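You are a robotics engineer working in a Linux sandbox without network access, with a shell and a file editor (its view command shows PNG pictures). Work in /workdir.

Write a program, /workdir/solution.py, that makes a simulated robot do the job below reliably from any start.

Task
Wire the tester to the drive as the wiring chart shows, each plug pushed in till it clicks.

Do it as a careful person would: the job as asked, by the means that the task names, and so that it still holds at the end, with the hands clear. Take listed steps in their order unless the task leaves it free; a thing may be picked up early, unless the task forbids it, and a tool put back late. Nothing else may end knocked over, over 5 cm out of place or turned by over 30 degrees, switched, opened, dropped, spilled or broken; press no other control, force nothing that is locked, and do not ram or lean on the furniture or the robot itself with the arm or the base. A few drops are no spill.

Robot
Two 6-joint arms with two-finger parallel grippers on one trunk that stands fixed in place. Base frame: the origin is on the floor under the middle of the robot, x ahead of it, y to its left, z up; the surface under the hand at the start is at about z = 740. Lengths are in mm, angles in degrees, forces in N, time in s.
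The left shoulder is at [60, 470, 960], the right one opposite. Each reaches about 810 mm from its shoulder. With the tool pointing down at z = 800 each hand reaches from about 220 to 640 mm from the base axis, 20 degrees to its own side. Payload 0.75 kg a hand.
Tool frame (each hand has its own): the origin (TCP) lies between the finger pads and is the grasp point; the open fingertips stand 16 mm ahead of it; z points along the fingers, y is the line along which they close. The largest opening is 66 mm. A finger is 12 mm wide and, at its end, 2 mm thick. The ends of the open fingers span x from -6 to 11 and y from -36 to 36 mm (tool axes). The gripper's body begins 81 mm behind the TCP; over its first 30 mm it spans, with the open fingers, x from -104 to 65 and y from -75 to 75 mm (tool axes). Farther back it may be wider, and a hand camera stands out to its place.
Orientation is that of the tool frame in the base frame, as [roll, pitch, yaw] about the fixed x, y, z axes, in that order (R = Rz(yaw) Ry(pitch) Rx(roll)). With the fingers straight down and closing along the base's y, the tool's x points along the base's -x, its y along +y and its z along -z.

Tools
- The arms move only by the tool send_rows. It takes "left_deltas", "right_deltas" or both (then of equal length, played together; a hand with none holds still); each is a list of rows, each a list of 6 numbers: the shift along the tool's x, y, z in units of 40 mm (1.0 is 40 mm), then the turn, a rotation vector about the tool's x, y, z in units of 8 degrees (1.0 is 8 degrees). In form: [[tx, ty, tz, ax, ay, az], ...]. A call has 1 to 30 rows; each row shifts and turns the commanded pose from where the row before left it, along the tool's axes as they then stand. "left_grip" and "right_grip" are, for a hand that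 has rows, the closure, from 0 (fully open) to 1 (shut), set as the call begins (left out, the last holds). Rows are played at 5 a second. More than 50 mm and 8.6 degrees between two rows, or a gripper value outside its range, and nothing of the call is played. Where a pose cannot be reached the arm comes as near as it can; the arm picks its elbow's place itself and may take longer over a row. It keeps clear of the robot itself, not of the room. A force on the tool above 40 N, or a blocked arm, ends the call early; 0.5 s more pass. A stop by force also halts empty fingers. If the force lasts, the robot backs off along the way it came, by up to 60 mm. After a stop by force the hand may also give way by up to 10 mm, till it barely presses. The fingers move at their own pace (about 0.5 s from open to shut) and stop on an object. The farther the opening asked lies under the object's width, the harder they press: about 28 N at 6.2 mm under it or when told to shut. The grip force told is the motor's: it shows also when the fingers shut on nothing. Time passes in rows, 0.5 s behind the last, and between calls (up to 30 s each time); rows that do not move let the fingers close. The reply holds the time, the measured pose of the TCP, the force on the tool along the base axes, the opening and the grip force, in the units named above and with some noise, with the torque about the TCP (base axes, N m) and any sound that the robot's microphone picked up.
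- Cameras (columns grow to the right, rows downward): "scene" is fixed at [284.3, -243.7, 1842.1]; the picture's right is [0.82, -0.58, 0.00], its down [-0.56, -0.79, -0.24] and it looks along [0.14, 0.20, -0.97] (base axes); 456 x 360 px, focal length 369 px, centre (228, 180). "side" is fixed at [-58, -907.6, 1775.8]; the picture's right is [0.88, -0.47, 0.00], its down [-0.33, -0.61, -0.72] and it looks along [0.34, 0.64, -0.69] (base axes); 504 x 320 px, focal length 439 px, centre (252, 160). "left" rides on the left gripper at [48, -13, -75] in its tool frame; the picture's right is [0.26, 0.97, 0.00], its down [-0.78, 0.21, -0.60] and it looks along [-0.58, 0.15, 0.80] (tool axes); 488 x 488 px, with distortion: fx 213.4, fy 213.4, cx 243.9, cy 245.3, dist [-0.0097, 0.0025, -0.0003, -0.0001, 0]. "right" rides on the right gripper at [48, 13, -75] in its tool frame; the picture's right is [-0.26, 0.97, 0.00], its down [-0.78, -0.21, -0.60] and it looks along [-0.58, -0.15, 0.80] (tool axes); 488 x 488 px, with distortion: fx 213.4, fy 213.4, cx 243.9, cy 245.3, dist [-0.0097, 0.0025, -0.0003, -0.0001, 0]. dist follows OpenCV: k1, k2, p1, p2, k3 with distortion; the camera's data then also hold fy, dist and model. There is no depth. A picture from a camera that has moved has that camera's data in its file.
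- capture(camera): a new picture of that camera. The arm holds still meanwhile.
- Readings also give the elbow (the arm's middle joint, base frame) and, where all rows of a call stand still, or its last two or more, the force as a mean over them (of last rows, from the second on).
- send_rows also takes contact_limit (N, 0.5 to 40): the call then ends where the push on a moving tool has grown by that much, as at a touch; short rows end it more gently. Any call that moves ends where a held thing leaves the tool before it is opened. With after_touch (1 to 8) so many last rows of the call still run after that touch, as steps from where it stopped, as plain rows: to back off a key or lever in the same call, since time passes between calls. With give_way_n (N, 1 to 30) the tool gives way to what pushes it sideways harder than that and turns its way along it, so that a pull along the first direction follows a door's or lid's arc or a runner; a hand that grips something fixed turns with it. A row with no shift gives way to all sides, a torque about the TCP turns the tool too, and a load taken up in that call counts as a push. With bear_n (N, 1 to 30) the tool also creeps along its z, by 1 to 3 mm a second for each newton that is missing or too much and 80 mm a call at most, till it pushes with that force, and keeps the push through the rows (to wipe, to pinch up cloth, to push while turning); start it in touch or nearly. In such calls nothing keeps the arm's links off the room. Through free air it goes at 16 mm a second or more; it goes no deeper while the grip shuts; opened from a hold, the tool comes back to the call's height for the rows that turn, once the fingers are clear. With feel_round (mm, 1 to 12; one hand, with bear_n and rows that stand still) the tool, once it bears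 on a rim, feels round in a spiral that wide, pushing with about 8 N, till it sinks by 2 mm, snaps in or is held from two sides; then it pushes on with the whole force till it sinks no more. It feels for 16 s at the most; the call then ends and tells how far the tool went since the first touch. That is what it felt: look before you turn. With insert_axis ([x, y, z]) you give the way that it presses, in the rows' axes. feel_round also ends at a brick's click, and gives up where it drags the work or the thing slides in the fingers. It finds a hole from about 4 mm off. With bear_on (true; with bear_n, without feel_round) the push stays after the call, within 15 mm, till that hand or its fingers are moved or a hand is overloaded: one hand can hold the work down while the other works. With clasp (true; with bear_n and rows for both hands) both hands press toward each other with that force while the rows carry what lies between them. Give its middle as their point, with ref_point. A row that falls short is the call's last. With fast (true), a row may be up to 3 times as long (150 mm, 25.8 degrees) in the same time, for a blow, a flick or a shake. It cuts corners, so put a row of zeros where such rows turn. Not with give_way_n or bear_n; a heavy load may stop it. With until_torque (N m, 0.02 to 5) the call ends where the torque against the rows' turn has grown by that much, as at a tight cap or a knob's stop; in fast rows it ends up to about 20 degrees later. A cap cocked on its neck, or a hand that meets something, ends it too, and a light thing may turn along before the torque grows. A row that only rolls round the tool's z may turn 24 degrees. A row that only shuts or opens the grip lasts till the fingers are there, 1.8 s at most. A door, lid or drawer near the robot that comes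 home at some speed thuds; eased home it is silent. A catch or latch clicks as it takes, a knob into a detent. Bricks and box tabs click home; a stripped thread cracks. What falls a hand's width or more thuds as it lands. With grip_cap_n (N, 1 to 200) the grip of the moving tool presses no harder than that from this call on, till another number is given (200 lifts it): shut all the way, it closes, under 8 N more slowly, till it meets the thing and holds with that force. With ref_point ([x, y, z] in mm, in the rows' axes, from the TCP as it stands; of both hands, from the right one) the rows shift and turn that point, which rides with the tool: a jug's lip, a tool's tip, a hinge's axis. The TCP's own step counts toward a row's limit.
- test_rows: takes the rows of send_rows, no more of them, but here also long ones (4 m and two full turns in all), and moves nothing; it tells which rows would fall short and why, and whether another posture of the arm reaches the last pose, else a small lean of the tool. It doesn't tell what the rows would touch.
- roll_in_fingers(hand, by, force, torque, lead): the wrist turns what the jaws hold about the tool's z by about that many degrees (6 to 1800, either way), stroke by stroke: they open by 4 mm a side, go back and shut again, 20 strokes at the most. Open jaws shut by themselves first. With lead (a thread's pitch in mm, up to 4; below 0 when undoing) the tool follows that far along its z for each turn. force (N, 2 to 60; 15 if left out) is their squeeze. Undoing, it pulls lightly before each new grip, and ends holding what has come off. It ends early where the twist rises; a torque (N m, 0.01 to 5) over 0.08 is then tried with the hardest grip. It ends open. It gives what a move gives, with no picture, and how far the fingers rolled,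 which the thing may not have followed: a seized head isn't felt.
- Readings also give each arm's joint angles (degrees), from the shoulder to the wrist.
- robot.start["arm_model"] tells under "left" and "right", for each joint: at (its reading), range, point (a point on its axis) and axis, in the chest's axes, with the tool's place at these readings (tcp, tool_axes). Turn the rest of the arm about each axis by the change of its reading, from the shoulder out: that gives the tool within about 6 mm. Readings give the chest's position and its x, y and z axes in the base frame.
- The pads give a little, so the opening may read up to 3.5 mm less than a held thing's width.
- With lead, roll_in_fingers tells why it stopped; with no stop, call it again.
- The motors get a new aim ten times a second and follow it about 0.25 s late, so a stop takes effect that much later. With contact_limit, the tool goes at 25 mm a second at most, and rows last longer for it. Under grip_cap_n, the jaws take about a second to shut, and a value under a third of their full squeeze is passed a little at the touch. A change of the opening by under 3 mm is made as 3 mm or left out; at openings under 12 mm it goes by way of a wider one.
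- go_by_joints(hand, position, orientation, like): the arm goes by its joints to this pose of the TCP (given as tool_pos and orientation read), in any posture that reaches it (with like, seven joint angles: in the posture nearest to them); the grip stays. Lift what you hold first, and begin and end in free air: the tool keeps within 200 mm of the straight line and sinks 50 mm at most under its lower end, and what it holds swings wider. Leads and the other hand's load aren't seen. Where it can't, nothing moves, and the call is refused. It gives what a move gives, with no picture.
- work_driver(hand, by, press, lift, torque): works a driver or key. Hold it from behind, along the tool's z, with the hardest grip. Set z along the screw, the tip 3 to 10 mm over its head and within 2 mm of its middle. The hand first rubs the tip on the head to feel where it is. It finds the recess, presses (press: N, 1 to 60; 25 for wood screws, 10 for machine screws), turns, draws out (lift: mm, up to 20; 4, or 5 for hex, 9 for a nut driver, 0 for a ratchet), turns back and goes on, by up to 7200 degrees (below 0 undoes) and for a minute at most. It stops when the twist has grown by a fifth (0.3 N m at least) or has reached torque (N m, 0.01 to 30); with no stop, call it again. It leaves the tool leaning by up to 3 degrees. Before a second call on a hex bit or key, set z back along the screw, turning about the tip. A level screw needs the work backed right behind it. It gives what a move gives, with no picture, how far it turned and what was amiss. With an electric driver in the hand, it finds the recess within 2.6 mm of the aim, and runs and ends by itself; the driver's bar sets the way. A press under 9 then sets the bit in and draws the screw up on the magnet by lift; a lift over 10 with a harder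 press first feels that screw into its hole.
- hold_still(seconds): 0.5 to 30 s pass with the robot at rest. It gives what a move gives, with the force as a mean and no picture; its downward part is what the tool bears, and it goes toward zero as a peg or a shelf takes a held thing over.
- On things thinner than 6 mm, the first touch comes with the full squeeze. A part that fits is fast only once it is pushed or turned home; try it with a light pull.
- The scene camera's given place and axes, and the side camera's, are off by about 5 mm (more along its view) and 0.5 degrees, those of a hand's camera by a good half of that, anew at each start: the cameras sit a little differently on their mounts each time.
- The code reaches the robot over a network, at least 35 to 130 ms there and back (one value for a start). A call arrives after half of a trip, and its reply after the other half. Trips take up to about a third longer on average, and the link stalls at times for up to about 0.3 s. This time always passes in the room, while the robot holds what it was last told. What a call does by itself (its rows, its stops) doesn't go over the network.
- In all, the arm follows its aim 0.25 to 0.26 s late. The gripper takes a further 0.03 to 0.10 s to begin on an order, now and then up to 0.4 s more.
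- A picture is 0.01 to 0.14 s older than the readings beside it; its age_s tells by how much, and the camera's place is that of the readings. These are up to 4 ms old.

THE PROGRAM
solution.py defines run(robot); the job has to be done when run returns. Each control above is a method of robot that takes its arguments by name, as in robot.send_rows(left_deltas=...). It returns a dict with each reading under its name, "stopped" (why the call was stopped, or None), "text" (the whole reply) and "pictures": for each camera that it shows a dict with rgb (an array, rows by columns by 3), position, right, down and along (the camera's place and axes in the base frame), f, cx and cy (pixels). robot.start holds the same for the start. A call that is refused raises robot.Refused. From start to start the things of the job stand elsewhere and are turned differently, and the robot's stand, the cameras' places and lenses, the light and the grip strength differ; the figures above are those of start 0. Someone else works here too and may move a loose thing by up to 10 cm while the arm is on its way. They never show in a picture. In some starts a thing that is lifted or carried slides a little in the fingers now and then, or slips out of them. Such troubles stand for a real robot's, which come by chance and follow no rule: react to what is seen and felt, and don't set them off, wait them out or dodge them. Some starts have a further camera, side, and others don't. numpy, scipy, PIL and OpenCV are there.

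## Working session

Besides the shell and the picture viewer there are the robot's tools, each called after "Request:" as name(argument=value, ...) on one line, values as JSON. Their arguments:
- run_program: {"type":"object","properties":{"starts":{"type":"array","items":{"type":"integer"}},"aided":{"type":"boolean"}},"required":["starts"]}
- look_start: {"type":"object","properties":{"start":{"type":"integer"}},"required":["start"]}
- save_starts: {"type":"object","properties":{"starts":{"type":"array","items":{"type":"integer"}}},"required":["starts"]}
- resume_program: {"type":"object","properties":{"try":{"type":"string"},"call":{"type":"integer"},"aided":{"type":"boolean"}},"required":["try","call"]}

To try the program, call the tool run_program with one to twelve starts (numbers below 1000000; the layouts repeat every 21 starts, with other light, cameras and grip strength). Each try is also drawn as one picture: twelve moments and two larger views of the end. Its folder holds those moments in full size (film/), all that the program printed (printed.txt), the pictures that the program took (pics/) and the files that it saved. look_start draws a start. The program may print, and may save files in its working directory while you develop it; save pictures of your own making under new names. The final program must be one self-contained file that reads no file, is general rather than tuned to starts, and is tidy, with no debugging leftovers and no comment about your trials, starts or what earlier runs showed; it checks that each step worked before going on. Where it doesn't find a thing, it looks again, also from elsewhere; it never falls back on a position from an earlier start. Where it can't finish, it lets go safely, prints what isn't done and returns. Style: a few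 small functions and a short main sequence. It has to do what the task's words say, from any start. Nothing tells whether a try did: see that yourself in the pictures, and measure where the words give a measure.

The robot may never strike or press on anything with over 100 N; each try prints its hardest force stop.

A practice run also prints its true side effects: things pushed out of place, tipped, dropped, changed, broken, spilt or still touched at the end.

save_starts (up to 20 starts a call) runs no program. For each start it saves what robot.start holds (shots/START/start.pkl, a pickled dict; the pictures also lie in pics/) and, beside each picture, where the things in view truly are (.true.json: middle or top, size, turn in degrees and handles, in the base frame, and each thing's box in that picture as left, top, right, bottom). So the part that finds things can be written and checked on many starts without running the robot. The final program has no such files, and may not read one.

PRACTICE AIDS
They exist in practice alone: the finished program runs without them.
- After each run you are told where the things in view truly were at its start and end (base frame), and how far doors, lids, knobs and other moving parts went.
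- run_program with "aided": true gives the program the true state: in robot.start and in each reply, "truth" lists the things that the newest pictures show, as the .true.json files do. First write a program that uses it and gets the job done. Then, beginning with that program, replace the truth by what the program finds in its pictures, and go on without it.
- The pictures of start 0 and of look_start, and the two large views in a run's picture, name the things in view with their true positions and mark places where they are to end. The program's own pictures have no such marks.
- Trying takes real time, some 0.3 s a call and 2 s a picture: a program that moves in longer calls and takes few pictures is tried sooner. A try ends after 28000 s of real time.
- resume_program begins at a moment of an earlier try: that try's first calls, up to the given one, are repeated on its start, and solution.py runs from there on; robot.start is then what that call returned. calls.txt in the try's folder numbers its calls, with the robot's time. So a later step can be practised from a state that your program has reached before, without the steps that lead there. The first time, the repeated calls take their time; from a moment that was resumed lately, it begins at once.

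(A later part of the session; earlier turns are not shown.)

View /workdir/v/a.png

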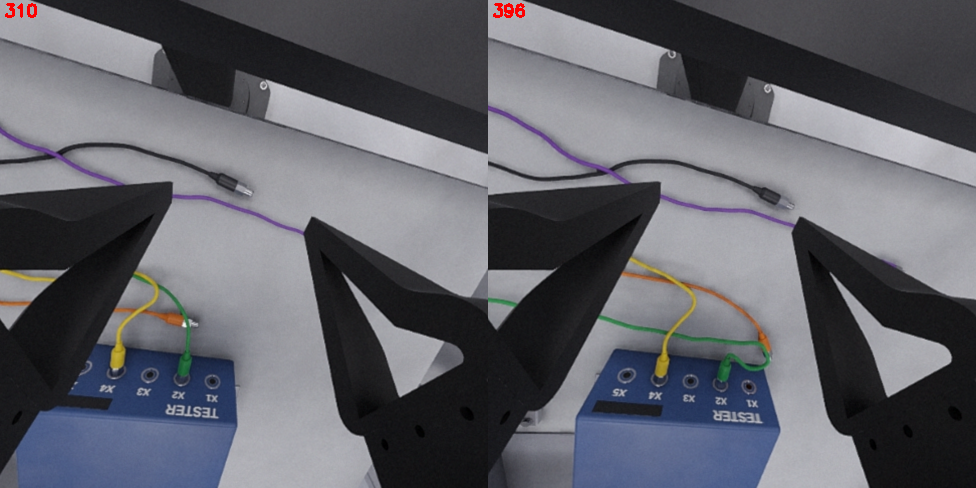

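```bash
cd /workdir && wc -l src/*.py exp/dbg.py && cat src/a_core.py src/b_calib.py
```

```text
  226 src/a_core.py
   62 src/b_calib.py
  102 src/c_sockets.py
   79 src/d_chart.py
   98 src/e_survey.py
  174 src/f_plugs.py
  136 src/g_plan.py
  219 src/h_work.py
   73 exp/dbg.py
 1169 total
"""Wire the tester to the drive as the wiring chart shows.

Poses are 4 x 4 matrices in the base frame; lengths are in mm, angles in degrees.
"""
import collections
import functools
import itertools

import cv2
import numpy as np
from scipy import ndimage
from scipy.optimize import least_squares, linear_sum_assignment
from scipy.spatial.transform import Rotation

UP = np.array([0.0, 0.0, 1.0])
TRUNK_X = 163.0  # the front of the robot's own base plate
JOINTS = [0, 1, 3, 4, 5, 6]
FRICTION = np.array([0.27, 0.62, 0.45, 0.11, 0.13, 0.28])  # how far each joint trails its command
STIFFNESS = np.array([1.33, 4.5, 4.1, 1.0, 1.45, 0.5])     # N m for each degree that a joint lags
# A finger in the tool frame, level by level: z, front x, back x, inner y and outer y, both from the pad.
FINGER = np.array([(-75, -36, 22, 5, 32), (-62, -30, 22, 4.5, 28), (-30, -19, 21, 2.6, 19), (16, -2, 9, 0, 2)])


# ---------------------------------------------------------------- geometry

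def unit(v):
    return np.asarray(v, float) / np.linalg.norm(v, axis=-1, keepdims=True)


def frame(position=(0, 0, 0), rotation=np.eye(3)):
    pose = np.eye(4)
    pose[:3, :3], pose[:3, 3] = rotation, position
    return pose


def turn(rotvec):
    return cv2.Rodrigues(np.radians(np.asarray(rotvec, float)))[0]


def rotvec(rotation):
    return Rotation.from_matrix(rotation).as_rotvec(degrees=True)


def place(pose, points):
    return np.asarray(points, float) @ pose[:3, :3].T + pose[:3, 3]


def hand_pose(position, yaw=0.0, tilt=0.0, roll=0.0):
    """Fingers down and leaning forward by tilt, the camera looking toward yaw."""
    lean = Rotation.from_euler('ZXY', [yaw, roll, -tilt], degrees=True).as_matrix()
    return frame(position, lean @ np.diag([-1.0, 1.0, -1.0]))


def raised(pose, height):
    return frame(height * UP) @ pose


def line(start, end, step=30.0, step_turn=6.5):
    """Poses along the straight way from start to end, without the first."""
    shift, spin = end[:3, 3] - start[:3, 3], rotvec(end[:3, :3] @ start[:3, :3].T)
    count = int(max(np.linalg.norm(shift) / step, np.linalg.norm(spin) / step_turn)) + 1
    return [frame(start[:3, 3] + shift * k / count, turn(spin * k / count) @ start[:3, :3])
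            for k in range(1, count + 1)]


# ---------------------------------------------------------------- arms

class Arm:
    """One arm, steered by its true pose: the readings corrected by `errors`."""

    def __init__(self, robot, side):
        self.robot, self.side, self.sign = robot, side, 1 if side == 'left' else -1
        model, chest = robot.start['arm_model'][side], robot.start['chest position']
        self.zero = np.array(model['at'])[JOINTS]
        self.limits = np.array(model['range'])[JOINTS]
        self.pivots = np.array(model['point'])[JOINTS] + chest
        self.axes = unit(np.array(model['axis'])[JOINTS])
        self.tool = frame(np.add(model['tcp'], chest), turn(rotvec(np.transpose(model['tool_axes']))))
        self.errors = np.zeros(15)  # joint zeros, camera shift, camera turn, shift of the arm
        self.trail = np.zeros(6)    # -1 to 1: on which side of its friction each joint rests
        self.popped = False         # whether a plug was heard to come out of a socket
        self.read(robot.start)
        camera = robot.start['pictures'][side]
        given = frame(camera['position'], np.transpose([camera[k] for k in ('right', 'down', 'along')]))
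        self.mount = np.linalg.inv(self.forward(self.joints)[0]) @ given
        self.mount[:3, :3] = turn(rotvec(self.mount[:3, :3]))

    def forward(self, joints):
        """The tool's pose at these joint angles, and its Jacobian."""
        pose, axes, pivots = np.eye(4), [], []
        for axis, pivot, angle in zip(self.axes, self.pivots, joints - self.zero):
            axes.append(pose[:3, :3] @ axis)
            pivots.append(place(pose, pivot))
            spin = turn(axis * angle)
            pose = pose @ frame(pivot - spin @ pivot, spin)
        pose = pose @ self.tool
        return pose, np.vstack([np.radians(np.cross(axes, pose[:3, 3] - pivots)).T, np.transpose(axes)])

    def inverse(self, goal, joints):
        """The joint angles near the given ones that reach goal, or None."""
        for _ in range(40):
            pose, jacobian = self.forward(joints)
            miss = np.r_[goal[:3, 3] - pose[:3, 3], rotvec(goal[:3, :3] @ pose[:3, :3].T)]
            if np.abs(miss).max() < 0.005:
                return joints
            step = np.linalg.lstsq(jacobian, miss, rcond=None)[0]
            joints = joints + step * min(1.0, 20 / np.abs(step).max())
        return None

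    def read(self, reply):
        self.reply, self.width = reply, reply[self.side + '_grip_width']
        self.popped |= self.heard('pop')
        angles = np.array(reply[self.side + '_joint angles'])[JOINTS]
        rotation = Rotation.from_euler('xyz', reply[self.side + '_orientation'], degrees=True)
        finer = self.inverse(frame(reply[self.side + '_tool_pos'], rotation.as_matrix()), angles)
        self.joints = angles if finer is None or np.abs(finer - angles).max() > 3 else finer

    def heard(self, *sounds):
        return any(sound in text for text in self.reply['text'].splitlines() if 'heard' in text for sound in sounds)

    def pose(self, joints=None):
        joints = self.joints if joints is None else joints
        return frame(self.errors[12:]) @ self.forward(joints + self.errors[:6])[0]

    def lens(self):
        """The camera's pose in the tool frame."""
        return self.mount @ frame(self.errors[6:9], turn(self.errors[9:12]))

    def joints_for(self, pose, near):
        joints = self.inverse(frame(-self.errors[12:]) @ pose, near + self.errors[:6])
        return None if joints is None else joints - self.errors[:6]

    def strain(self, point, force):
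        """By how much the command has to lead each joint for the tool to push with this force at a point."""
        pose, jacobian = self.forward(self.joints + self.errors[:6])
        moment = np.degrees(jacobian[:3].T @ force) + jacobian[3:].T @ np.cross(point - pose[:3, 3], force)
        return moment / 1000 / STIFFNESS

    def plan(self, goals, step=30.0):
        """Joint angles along straight lines through the goals, or None where they leave the reach."""
        path, start = [self.joints], self.pose()
        for goal in goals:
            for pose in line(start, goal, step):
                joints = self.joints_for(pose, path[-1])
                if joints is None or np.abs(joints - np.clip(joints, *self.limits.T)).max() > 0:
                    return None
                path.append(joints)
            start = goal
        return path

    def send(self, commands, rest, grip=None):
        """Play commanded joint angles, of which the first is the one that holds now."""
        rows, last = [], self.forward(commands[0])[0]
        for command in commands[1:]:
            for pose in line(last, self.forward(command)[0], 45, 8):
                change, last = np.linalg.inv(last) @ pose, pose
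                rows.append(np.r_[change[:3, 3] / 40, rotvec(change[:3, :3]) / 8].tolist())
        rows += [[0.0] * 6] * rest
        closure = {} if grip is None else {self.side + '_grip': float(1 - grip / 66)}
        for first in range(0, len(rows), 30):
            self.read(self.robot.send_rows(**{self.side + '_deltas': rows[first:first + 30]}, **closure))
            if self.reply['stopped']:
                self.trail = np.zeros(6)
                return False
        return True

    def play(self, path, rest=1, grip=None):
        """Send the joints along a path, each led by as much as its friction holds it back."""
        commands = [path[0] + self.trail * FRICTION]
        for before, joints in zip(path, path[1:]):
            lead = np.clip((joints - before) / 0.06, -1, 1)
            self.trail = self.trail + (np.sign(lead) - self.trail) * lead ** 2
            commands.append(joints + self.trail * FRICTION)
        return self.send(commands, rest, grip)

    def grip(self, opening):
        return self.send([self.joints + self.trail * FRICTION], 4, opening)

    def move(self, *goals, step=30.0, **options):
        path = self.plan(goals, step)
        return path is not None and self.play(path, **options)

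    def look(self):
        return Picture(self, self.robot.capture(camera=self.side)['pictures'][self.side])


class Picture:
    """An undistorted picture from a hand's camera."""

    def __init__(self, arm, data):
        self.arm, self.joints, self.width = arm, arm.joints, arm.width
        self.matrix = np.array([[data['f'], 0, data['cx']],
                                [0, data.get('fy', data['f']), data['cy']], [0, 0, 1.0]])
        size = data['rgb'].shape[1::-1]
        maps = cv2.initUndistortRectifyMap(self.matrix, np.array(data.get('dist', np.zeros(5)), float),
                                           None, self.matrix, size, cv2.CV_32FC1)
        self.rgb = cv2.remap(data['rgb'], *maps, cv2.INTER_CUBIC, borderMode=cv2.BORDER_REPLICATE)
        self.grey = cv2.cvtColor(self.rgb, cv2.COLOR_RGB2GRAY)
        self.features = None

    def camera(self):
        return self.arm.pose(self.joints) @ self.arm.lens()

    def project(self, points):
        seen = place(np.linalg.inv(self.camera()), points)
        seen[..., 2] = np.maximum(seen[..., 2], 1.0)
        return (seen[..., :2] / seen[..., 2:]) * self.matrix.diagonal()[:2] + self.matrix[:2, 2]

    def rays(self, pixels):
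        """Directions of these pixels in the camera's own axes."""
        return unit(np.c_[pixels, np.ones(len(pixels))] @ np.linalg.inv(self.matrix).T)

    def clear(self, margin=2):
        """The pixels that the fingers leave free."""
        clear = np.ones(self.grey.shape, np.uint8)
        for side in (-1, 1):
            corners = [(x, side * (y + self.width / 2 + 0.5), z) for z, *rest in FINGER for x in rest[:2] for y in rest[2:]]
            pixels = self.project(place(self.arm.pose(self.joints), corners))
            cv2.fillConvexPoly(clear, cv2.convexHull(np.int32(pixels.round())), 0)
        return cv2.erode(clear, np.ones((2 * margin + 1, 2 * margin + 1)), borderValue=0)

    def sample(self, image, points):
        """The values of an image of this picture at 3D points (rows by columns by 3), and where it sees them."""
        pixels = self.project(points).astype(np.float32)
        return (cv2.remap(image.astype(np.float32), pixels, None, cv2.INTER_LINEAR),
                cv2.remap(self.clear(), pixels, None, cv2.INTER_NEAREST) > 0)


# ---------------------------------------------------------------- calibration

ERROR_SPREAD = np.array([2, 1, 1, 4, 2, 4] + [2.0] * 3 + [0.35] * 3 + [0.8] * 3)


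def matched_rays(first, second):
    """Rays, in each camera's axes, to features that both pictures show."""
    for picture in (first, second):
        if picture.features is None:
            finder = cv2.SIFT_create(1200, contrastThreshold=0.015, enable_precise_upscale=True)
            spots, looks = finder.detectAndCompute(cv2.normalize(picture.grey, None, 0, 255, cv2.NORM_MINMAX),
                                                   picture.clear(7))
            picture.features = np.array([spot.pt for spot in spots]), looks
    if min(len(first.features[0]), len(second.features[0])) < 15:
        return None
    pairs = cv2.BFMatcher().knnMatch(first.features[1], second.features[1], k=2)
    pairs = np.array([(a.queryIdx, a.trainIdx) for a, b in pairs if a.distance < 0.68 * b.distance])
    if len(pairs) < 15:
        return None
    here, there = first.rays(first.features[0][pairs[:, 0]]), second.rays(second.features[0][pairs[:, 1]])
    agree = cv2.findEssentialMat(here[:, :2] / here[:, 2:], there[:, :2] / there[:, 2:], np.eye(3),
                                 cv2.RANSAC, 0.999, 0.004)[1]
    if agree is None or agree.sum() < 12:
        return None
    return here[agree.ravel() > 0], there[agree.ravel() > 0]


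def calibrate(arms, pictures):
    """Set the arms' errors so that the rays to the same feature meet. Returns the points where they do."""
    found = [(i, k, matched_rays(pictures[i], pictures[k]))
             for i, k in itertools.combinations(range(len(pictures)), 2)]
    found = [(i, k, *rays) for i, k, rays in found if rays is not None]
    one, other = (np.concatenate([np.full(len(pair[2]), pair[n]) for pair in found]) for n in (0, 1))
    here, there = (np.concatenate([pair[n] for pair in found]) for n in (2, 3))
    weight = np.concatenate([np.full(len(pair[2]), (1 + len(pair[2]) / 15) ** -0.5) for pair in found])

    def sights(errors):
        for arm, own in zip(arms, errors.reshape(2, -1)):
            arm.errors = own * ERROR_SPREAD
        cameras = np.array([picture.camera() for picture in pictures])
        return (cameras[one, :3, 3], cameras[other, :3, 3] - cameras[one, :3, 3],
                np.einsum('nij,nj->ni', cameras[one, :3, :3], here),
                np.einsum('nij,nj->ni', cameras[other, :3, :3], there))

    def misses(errors):
        _, base, a, b = sights(errors)
        across_a, across_b = np.cross(base, a), np.cross(base, b)
        size = np.sqrt((across_a ** 2 + across_b ** 2).sum(1) + 25)
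        return pictures[0].matrix[0, 0] * (across_a * b).sum(1) / size

    errors = np.concatenate([arm.errors / ERROR_SPREAD for arm in arms])
    for tolerance in (30, 10, 4, 2, 1, 0.6, 0.4, 0.4, 0.4):
        miss = misses(errors)
        trust = weight / np.hypot(miss, tolerance) * 1.5
        slopes = np.transpose([(misses(errors + step) - miss) * trust / 1e-3 for step in 1e-3 * np.eye(30)])
        errors = errors - np.linalg.solve(slopes.T @ slopes + np.eye(30), slopes.T @ (miss * trust) + errors)
    eye, base, a, b = sights(errors)
    normal = np.cross(a, b)
    points = eye + a * ((np.cross(base, b) * normal).sum(1) / (normal ** 2).sum(1))[:, None]
    return points[(np.abs(misses(errors)) < 0.7) & (np.linalg.norm(normal, axis=1) > 0.15)]
```

```bash
cd /workdir && cat src/c_sockets.py src/e_survey.py
```

```text
# ---------------------------------------------------------------- sockets

TABLE_Z = 740.0
# Brightness of a socket from its middle outward: hole, lip, lead-in, ring, panel.
SOCKET_RADII = [0, 4.3, 4.9, 5.5, 6.2, 8.1, 8.8, 10.7, 11.4, 20]
SOCKET_SHADES = [0, 0, 0.7, 0.7, 0.3, 0.3, 1, 1, 0.3, 0.3]


def sheet(centre, right, down, width, height, step):
    """A grid of 3D points on a plane, as the pixels of a flat view of it."""
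    across, along = (step * (np.arange(2 * n + 1) - n) for n in (round(width / step / 2), round(height / step / 2)))
    return centre + across[None, :, None] * right + along[:, None, None] * down


def socket_pattern(half, step):
    """A socket seen from the front, on a square of 2 * half + 1 pixels."""
    radii = np.hypot(*np.ogrid[-4 * half:4 * half + 1, -4 * half:4 * half + 1]) * step / 4
    shades = np.interp(radii, SOCKET_RADII, SOCKET_SHADES).astype(np.float32)
    return ndimage.gaussian_filter(shades, 2 / step)[::4, ::4]


def socket_likeness(picture, points, pattern):
    """How much the picture looks like a socket at each point of a sheet; NaN where it is hidden."""
    flat, seen = picture.sample(picture.grey, points)
    likeness = np.pad(cv2.matchTemplate(flat, pattern, cv2.TM_CCOEFF_NORMED), len(pattern) // 2)
    return np.where(ndimage.minimum_filter(seen, len(pattern) - 2, mode='constant'), likeness, np.nan)


def sweep_for_sockets(pictures):
    """Rough places of the sockets: where upright planes, swept across the bench, show one in all pictures."""
    found, pattern = [], socket_pattern(9, 1.5)
    for x in np.arange(440, 660, 4.0):
        points = sheet([x, -50, TABLE_Z + 50], [0, -1, 0], -UP, 1100, 90, 1.5)
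        each = np.array([socket_likeness(p, points, pattern) for p in pictures if p.camera()[0, 3] < x - 60])
        score = np.nansum(each, 0) / (np.isfinite(each).sum(0) + 2)
        peaks = (score == ndimage.maximum_filter(score, 9)) & (score > 0.2)
        found += zip(score[peaks], points[peaks])
    places = []
    for _, point in sorted(found, key=lambda pair: -pair[0]):
        if all(np.hypot(*(point - other)[:2] * [0.3, 1]) > 25 for other in places):
            places.append(point)
    return places


def socket_rows(places):
    """The two best rows of evenly spaced sockets among the places, the left one first."""
    places, rows = np.array(places), []
    for first, last in itertools.combinations(places, 2):
        row = np.linspace(first, last, 5)
        gaps = np.linalg.norm((row[:, None] - places) * [0.4, 1, 1], axis=2).min(1)
        if 120 < abs(first[1] - last[1]) < 220 and abs(first[2] - last[2]) < 6 and (gaps < 5).sum() >= 4:
            rows.append((np.minimum(gaps, 10).sum(), row[np.argsort(-row[:, 1])]))
    best = []
    for _, row in sorted(rows, key=lambda pair: pair[0]):
        if all(abs(row[2, 1] - other[2, 1]) > 180 for other in best):
            best.append(row)
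    return sorted(best[:2], key=lambda row: -row[2, 1])


def inward_of(row):
    return unit(np.cross(row[0] - row[-1], UP))


def sight_socket(picture, centre, inward, visible=0.9):
    """Where on its panel, near centre, one picture shows at least that share of a socket, or None."""
    step, right = 0.25, np.cross(inward, UP)
    for reach in (7.0, 1.5):
        flat, seen = picture.sample(picture.grey, sheet(centre, right, -UP, 26, 26, step))
        if seen.mean() < visible:
            return None
        pattern = socket_pattern(len(flat) // 2 + round(reach / step), step)
        likeness = np.nan_to_num(cv2.matchTemplate(pattern, flat, cv2.TM_CCOEFF_NORMED, mask=np.uint8(seen)))
        peak = ndimage.center_of_mass(np.maximum(likeness - likeness.max() + 0.02, 0))
        down, across = (len(likeness) // 2 - np.array(peak)) * step
        centre = centre + across * right - down * UP
    return centre if likeness.max() > 0.6 else None


def locate_socket(pictures, centre, inward):
    """The point where the lines of sight to a socket meet, or None if too few pictures show it."""
    for _ in range(2):
        eyes = [(p.camera()[:3, 3], p) for p in pictures]
        sights = [(eye, sight_socket(p, centre, inward)) for eye, p in eyes if unit(centre - eye) @ inward > 0.45]
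        sights = [(eye, spot) for eye, spot in sights if spot is not None]
        if len(sights) < 3:
            return None
        across = np.array([(np.eye(3) - np.outer(unit(spot - eye), unit(spot - eye)))
                           / np.linalg.norm(spot - eye) ** 2 for eye, spot in sights])
        centre = np.linalg.solve(across.sum(0), np.einsum('nij,nj->i', across, [spot for _, spot in sights]))
    return centre


def refine_row(pictures, row):
    """The evenly spaced row through those of its sockets that can be located, or None."""
    found = [(k, locate_socket(pictures, socket, inward_of(row))) for k, socket in enumerate(row)]
    found = [(k, socket) for k, socket in found if socket is not None]
    if len(found) < 3:
        return None
    pitch, first = np.polyfit(*zip(*found), 1)
    return first + np.arange(len(row))[:, None] * pitch


# ---------------------------------------------------------------- survey

# Places of the left hand (x, y, z, yaw, tilt); the right hand's are their mirror images about MIRROR_Y.
TOP_VIEWS = [(360, 460, 980, 0, -20), (360, 300, 980, 0, 10), (360, 140, 980, 0, -20)]
SURVEY_VIEWS = TOP_VIEWS + [
    (420, 95, 1040, 0, 45), (400, 125, 900, 0, 20), (430, 75, 860, 10, 30), (440, 255, 870, -25, 20),
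    (340, 335, 920, -35, 25), (340, 185, 840, 0, 15), (380, 95, 900, 40, 15), (400, 215, 900, 75, 5),
    (350, 265, 860, 90, 25)]
MIRROR_Y = -65
ELSEWHERE = [(0, 0, 0), (-60, 50, -50), (-15, -45, 30), (-60, -20, -50)]  # shifts of the views when looking again
SOCKET_HEIGHT = 44.0
# Room taken by the tester or the drive, round its middle socket: the panel, and what rises behind it.
HOUSING = np.array([((0, -116, -60), (200, 116, 52)), ((30, -116, -60), (200, 116, 88))])


class Bench:
    """The sockets (the tester's first), the lead that each takes, and which have their plug."""

    def __init__(self, rows, colours, leads):
        self.sockets = [frame(socket, np.transpose([inward_of(row), np.cross(UP, inward_of(row)), UP]))
                        for row in rows for socket in row]
        self.table = np.mean(rows, (0, 1))[2] - SOCKET_HEIGHT
        self.colours, self.leads, self.filled = colours, leads, np.zeros(len(leads), bool)
        self.stuck = {}                          # by socket: the plugs that sit in it without being home
        self.loose = []                          # the plugs that were last seen on the table
        self.failures = []                       # where plugs lay when a job with them failed
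        self.misses = np.zeros(len(leads), int)  # how many jobs failed, for each socket
        self.dice = np.random.default_rng(0)

    def colour(self, socket):
        return self.colours[self.leads[socket]]

    def open_sockets(self, lead):
        return np.flatnonzero((self.leads == lead) & ~self.occupied())

    def occupied(self):
        return self.filled | np.isin(range(len(self.leads)), list(self.stuck))

    def failures_at(self, plug):
        return sum(np.linalg.norm((plug - other)[:3, 3]) < 20 for other in self.failures)

    def gaps(self, points):
        """How near the points come to the housings, and to a plug in each of the sockets."""
        local = np.array([(points - socket[:3, 3]) @ socket[:3, :3] for socket in self.sockets])
        housings = min(np.linalg.norm(local[2::5] - np.clip(local[2::5], *box), axis=2).min() for box in HOUSING)
        return housings, np.linalg.norm(local - np.clip(local, (-60, 0, 0), 0), axis=2).min(1) - 7.5


def park(arm):
    return arm.move(hand_pose((300, 420 * arm.sign, 1000)), grip=66)


def tour(arm, poses):
    """Pictures from those of the poses that the arm reaches."""
    pictures = [arm.look() for pose in poses if arm.move(pose, rest=3, grip=66)]
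    park(arm)
    return pictures


def mirrored(arm, views, shift):
    return [frame(shift) @ hand_pose((x, MIRROR_Y + arm.sign * y, z), arm.sign * yaw, tilt)
            for x, y, z, yaw, tilt in views]


def close_views(arm, row, chart, shift):
    """A view of each socket of a row, then one of the chart."""
    views = []
    for socket in row:
        way = socket - arm.pivots[0]
        yaw = np.degrees(np.arctan2(way[1], way[0])) * 0.55
        views.append(hand_pose(socket + 35 * UP - turn(yaw * UP) @ [65, 0, 0], yaw, 15))
    above = hand_pose(row[2] + [-100, 0, 200], 0, 20)
    facing = hand_pose(chart + [-300, 130 * arm.sign, 160] + shift, -23 * arm.sign, 50)
    return views + [above, facing]


def survey(arms):
    """Calibrate both arms, find the sockets and read the chart. Returns the bench, or None."""
    pictures = []
    for arm in arms:
        park(arm)
    for shift in ELSEWHERE:
        pictures = pictures[-12:] + [p for arm in arms for p in tour(arm, mirrored(arm, SURVEY_VIEWS, shift))]
        landmarks = calibrate(arms, pictures)
        rows = socket_rows(sweep_for_sockets(pictures))
        if len(rows) < 2:
            continue
        chart = chart_plane(landmarks, np.mean(rows, (0, 1)))
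        pictures += [p for arm, row in zip(arms, rows) for p in tour(arm, close_views(arm, row, chart[0], shift))]
        landmarks = calibrate(arms, pictures)
        rows = [refine_row(pictures, row) for row in rows]
        if all(row is not None for row in rows):
            wiring = read_chart(pictures, chart_plane(landmarks, np.mean(rows, (0, 1))), rows)
            if wiring:
                return Bench(rows, *wiring)
    return None
```

```bash
cd /workdir && cat src/f_plugs.py
```

```text
# ---------------------------------------------------------------- plugs

# A plug's pose has its origin in the middle of the coloured barrel and its x axis toward the tip.
TIP = 33.5
SEATED = 12.0  # how deep the tip goes into a socket
LYING = 7.4  # height of the axis of a plug that lies on the table
LEAD_RADIUS = 2.5
# What has the lead's colour, as cylinders (from x, to x, radius): barrel, shoulder, boot and cable.
PARTS = np.array([(-10.4, 10.4, 7.2), (-12.7, -10.4, 5.9), (-18.5, -12.7, 4.1), (-22.3, -18.5, 3.4), (-45, -22.3, 2.3)])


def plug_at(socket, gap):
    """A plug's pose with its tip so far before a socket."""
    return socket @ frame((-TIP - gap, 0, 0))


def is_black(colour):
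    return np.ptp(colour) < 0.15


def blackness(shade):
    """From 0 to 1: how dark each pixel is; at a sharp edge, between its two sides, so that shadows count little."""
    dark = ndimage.gaussian_filter(-np.log(shade + 0.08), 0.5)
    least, most = ndimage.minimum_filter(dark, 5), ndimage.maximum_filter(dark, 5)
    sharp = np.clip((most - least) / 0.3 - 1, 0, 1) * np.clip((most - 0.4) / 0.3, 0, 1)
    return (sharp * np.clip((dark - least) / (most - least + 1e-6) * 1.4 - 0.2, 0, 1)
            + (1 - sharp) * np.clip(2 * dark - 0.85, 0, 1))


def colour_share(rgb, seen, colour):
    """From 0 to 1: how much of each pixel has a lead's colour. The lighter pixels are taken for the table."""
    light = rgb[seen][np.argsort(rgb[seen].min(1))]
    shade = np.maximum(rgb, 0) / (np.median(light[len(light) // 2:], axis=0) + 1e-6)
    tint, own = shade - shade.mean(-1, keepdims=True), colour - colour.mean()
    strength = np.linalg.norm(tint, axis=-1) + 1e-6
    if is_black(colour):
        return blackness(shade.max(-1)) * np.clip(3 - strength / 0.05, 0, 1)
    strength *= np.clip((21 - np.degrees(np.arccos(np.clip(tint @ unit(own) / strength, -1, 1)))) / 8, 0, 1)
    return np.clip(strength / max(np.percentile(strength[seen], 97), np.linalg.norm(own) * 0.8) * 1.25 - 0.1, 0, 1)


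def passes_by(plug, eye, rays, parts=PARTS):
    """How far each ray from the eye passes outside these parts of a plug."""
    eye, rays = place(np.linalg.inv(plug), eye), rays @ plug[:3, :3]
    slant = np.hypot(rays[:, 1], rays[:, 2]) + 1e-6
    aside = abs(eye[1] * rays[:, 2] - eye[2] * rays[:, 1]) / slant
    along = eye[0] - rays[:, 0] * (rays[:, 1:] @ eye[1:]) / slant ** 2
    first, last, radius = parts.T[..., None]
    chord = np.sqrt(np.maximum(radius ** 2 - aside ** 2, 0)) * abs(rays[:, 0])
    return np.maximum(aside - radius, (abs(along - (first + last) / 2) - (last - first) / 2) * slant - chord).min(0)


class Patch:
    """The pixels of a picture round a point where a plug of some colour may be."""

    def __init__(self, picture, centre, colour):
        camera = picture.camera()
        self.eye = camera[:3, 3]
        self.pixel = (centre - self.eye) @ camera[:3, 2] / picture.matrix[0, 0]
        column, row = picture.project(centre).astype(int)
        window = tuple(slice(*np.clip([k - 70 // self.pixel, k + 70 // self.pixel], 0, None).astype(int)) for k in (row, column))
        pixels = np.moveaxis(np.indices(picture.grey.shape)[::-1], 0, -1)[window]
        rays = (picture.rays(pixels.reshape(-1, 2)) @ camera[:3, :3].T).reshape(*pixels.shape[:2], 3)
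        reached = self.eye + rays * np.linalg.norm(centre - self.eye)
        seen = (picture.clear(1)[window] > 0) & (np.linalg.norm(reached - centre, axis=2) < 40) & (reached[..., 0] > TRUNK_X)
        self.rays = rays[seen]
        self.share = colour_share(picture.rgb[window], seen, colour)[seen] if seen.any() else np.zeros(0)

    def near(self, plug, reach):
        """The pixels within reach of a plug at this pose, its lead not counted."""
        return passes_by(plug, self.eye, self.rays, PARTS[:-1]) < reach

    def expected(self, plug, pixels=slice(None), swell=0.0):
        """The share that the pixels would have with the plug at this pose."""
        return 0.5 - 0.5 * np.tanh(passes_by(plug, self.eye, self.rays[pixels]) / self.pixel - swell)

    def match(self, plug):
        """Up to 1: how well the pixels on and round a plug at this pose agree with it."""
        near = self.near(plug, 5)
        expected = self.expected(plug, near)
        return 1 - (((expected - self.share[near]) ** 2).sum() + 1) / ((expected ** 2).sum() + 1)

    def shows(self, plug):
        """Whether a plug's outline at this pose is mostly filled with the colour."""
        inside = self.near(plug, 0)
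        return self.share[inside].sum() > 0.62 * max(inside.sum(), 30)


def fit_plug(patches, guess, spread):
    """The pose that fits the patches; spread is how far it may shift along and turn about the axes of guess."""
    def pose(change):
        return guess @ frame(change[:3] * spread[:3], turn(change[3:6] * spread[3:]))

    def misses(change, pixels):
        return np.concatenate([p.expected(pose(change), near, 0.5 * change[6]) - p.share[near]
                               for p, near in zip(patches, pixels)] + [change])

    change = np.zeros(7)
    for reach in (12, 2.5):
        pixels = [p.near(pose(change), reach) for p in patches]
        change = least_squares(misses, change, args=(pixels,), x_scale=1.0, ftol=1e-4, max_nfev=20).x
    return pose(change)


def lying_plug(patch, centre):
    """The plug that lies near a point, whichever way it points."""
    turns = [frame(centre, turn(yaw * UP)) @ frame([2, 0, 0]) for yaw in range(0, 360, 15)]
    turns.sort(key=lambda plug: ((patch.expected(plug) - patch.share) ** 2).sum())
    other = next(plug for plug in turns if plug[:3, 0] @ turns[0][:3, 0] < 0)
    return max((fit_plug([patch], plug, [4, 4, 0, 0, 0, 12]) for plug in (turns[0], other)), key=patch.match)


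def spot_plugs(picture, colour, bench):
    """The plugs of one colour that a picture shows lying on the table, each after its match."""
    eye = picture.camera()[:3, 3]
    points = sheet([400, eye[1], bench.table + LYING], np.array([0, 1, 0]), np.array([1, 0, 0]), 640, 540, 2)
    flat, seen = picture.sample(picture.rgb, points)
    within = ndimage.binary_erosion(seen, iterations=8)
    seen &= points[..., 0] > TRUNK_X
    share = colour_share(flat, seen, colour) * seen
    blob = ndimage.gaussian_filter(share, 2.2) - ndimage.gaussian_filter(share, 8)
    peaks = (blob == ndimage.maximum_filter(blob, 11)) & (blob > 0.3) & within
    for centre in points[peaks]:
        to_housings, to_plugs = bench.gaps(centre + np.arange(0, 120, 4)[:, None] * unit(eye - centre))
        if to_housings > 0 and (to_plugs[bench.occupied()] > 0).all():
            patch = Patch(picture, centre, colour)
            plug = lying_plug(patch, centre)
            if plug[0, 3] > TRUNK_X + 8:
                yield patch.match(plug), plug


def loose_plugs(pictures, lead, bench):
    """The best matches for the plugs of a lead that aren't in their sockets, from left to right."""
    colour = bench.colours[lead]
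    spots = [spot for p in pictures for spot in spot_plugs(p, colour, bench) if spot[0] > (0.55 if is_black(colour) else 0.7)]
    plugs = []
    for _, plug in sorted(spots, key=lambda spot: 0.1 * bench.failures_at(spot[1]) - spot[0]):
        if all(np.linalg.norm((plug - other)[:3, 3]) > 18 for other in plugs):
            plugs.append(plug)
    return sorted(plugs[:len(bench.open_sockets(lead))], key=lambda plug: -plug[1, 3])


def check_sockets(pictures, bench, popped):
    """Note the plugs that sit in a socket without being home. Unless one popped, those that clicked count as home."""
    bench.stuck = {}
    for socket, pose in enumerate(bench.sockets):
        home = plug_at(pose, -SEATED)
        above = [p for p in pictures if unit(p.camera()[:3, 3] - home[:3, 3]) @ UP > 0.8 and p.camera()[0, 3] > home[0, 3] - 40]
        patches = [Patch(picture, home[:3, 3], bench.colour(socket)) for picture in above]
        if patches:
            plug = fit_plug(patches, plug_at(pose, 3 - SEATED), [5, 0.7, 0.7, 0, 2, 2])
            there = all(patch.shows(plug) for patch in patches) and np.linalg.norm((plug - home)[1:3, 3]) < 8
            trace('check', socket, home, plug, patches, there, bench)  #DBG
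            if popped and not (there and (home - plug)[:3, 3] @ pose[:3, 0] < 3.5):
                bench.filled[socket] = False
            if there and not bench.filled[socket]:
                bench.stuck[socket] = plug


def follow_lead(picture, plug, colour):
    """Poses along the lead behind a plug that lies on the table, with x toward the plug."""
    share = colour_share(picture.rgb, picture.clear() > 0, colour)
    ridge = ndimage.gaussian_filter(share, 1.5) - ndimage.gaussian_filter(share, 6)
    spots = [plug @ frame((-22, 0, LEAD_RADIUS - LYING))]
    for _ in range(26):
        bends = [spots[-1] @ frame(rotation=turn(angle * UP)) for angle in range(-32, 33, 4)]
        values, seen = picture.sample(ridge, np.array([place(bend, np.outer([6, 10, 14, 18], [-1, 0, 0])) for bend in bends]))
        values = (values * seen).mean(1)
        if values.max() < 0.08:
            break
        spots.append(bends[values.argmax()] @ frame((-10, 0, 0)))
    return spots[3:]
```

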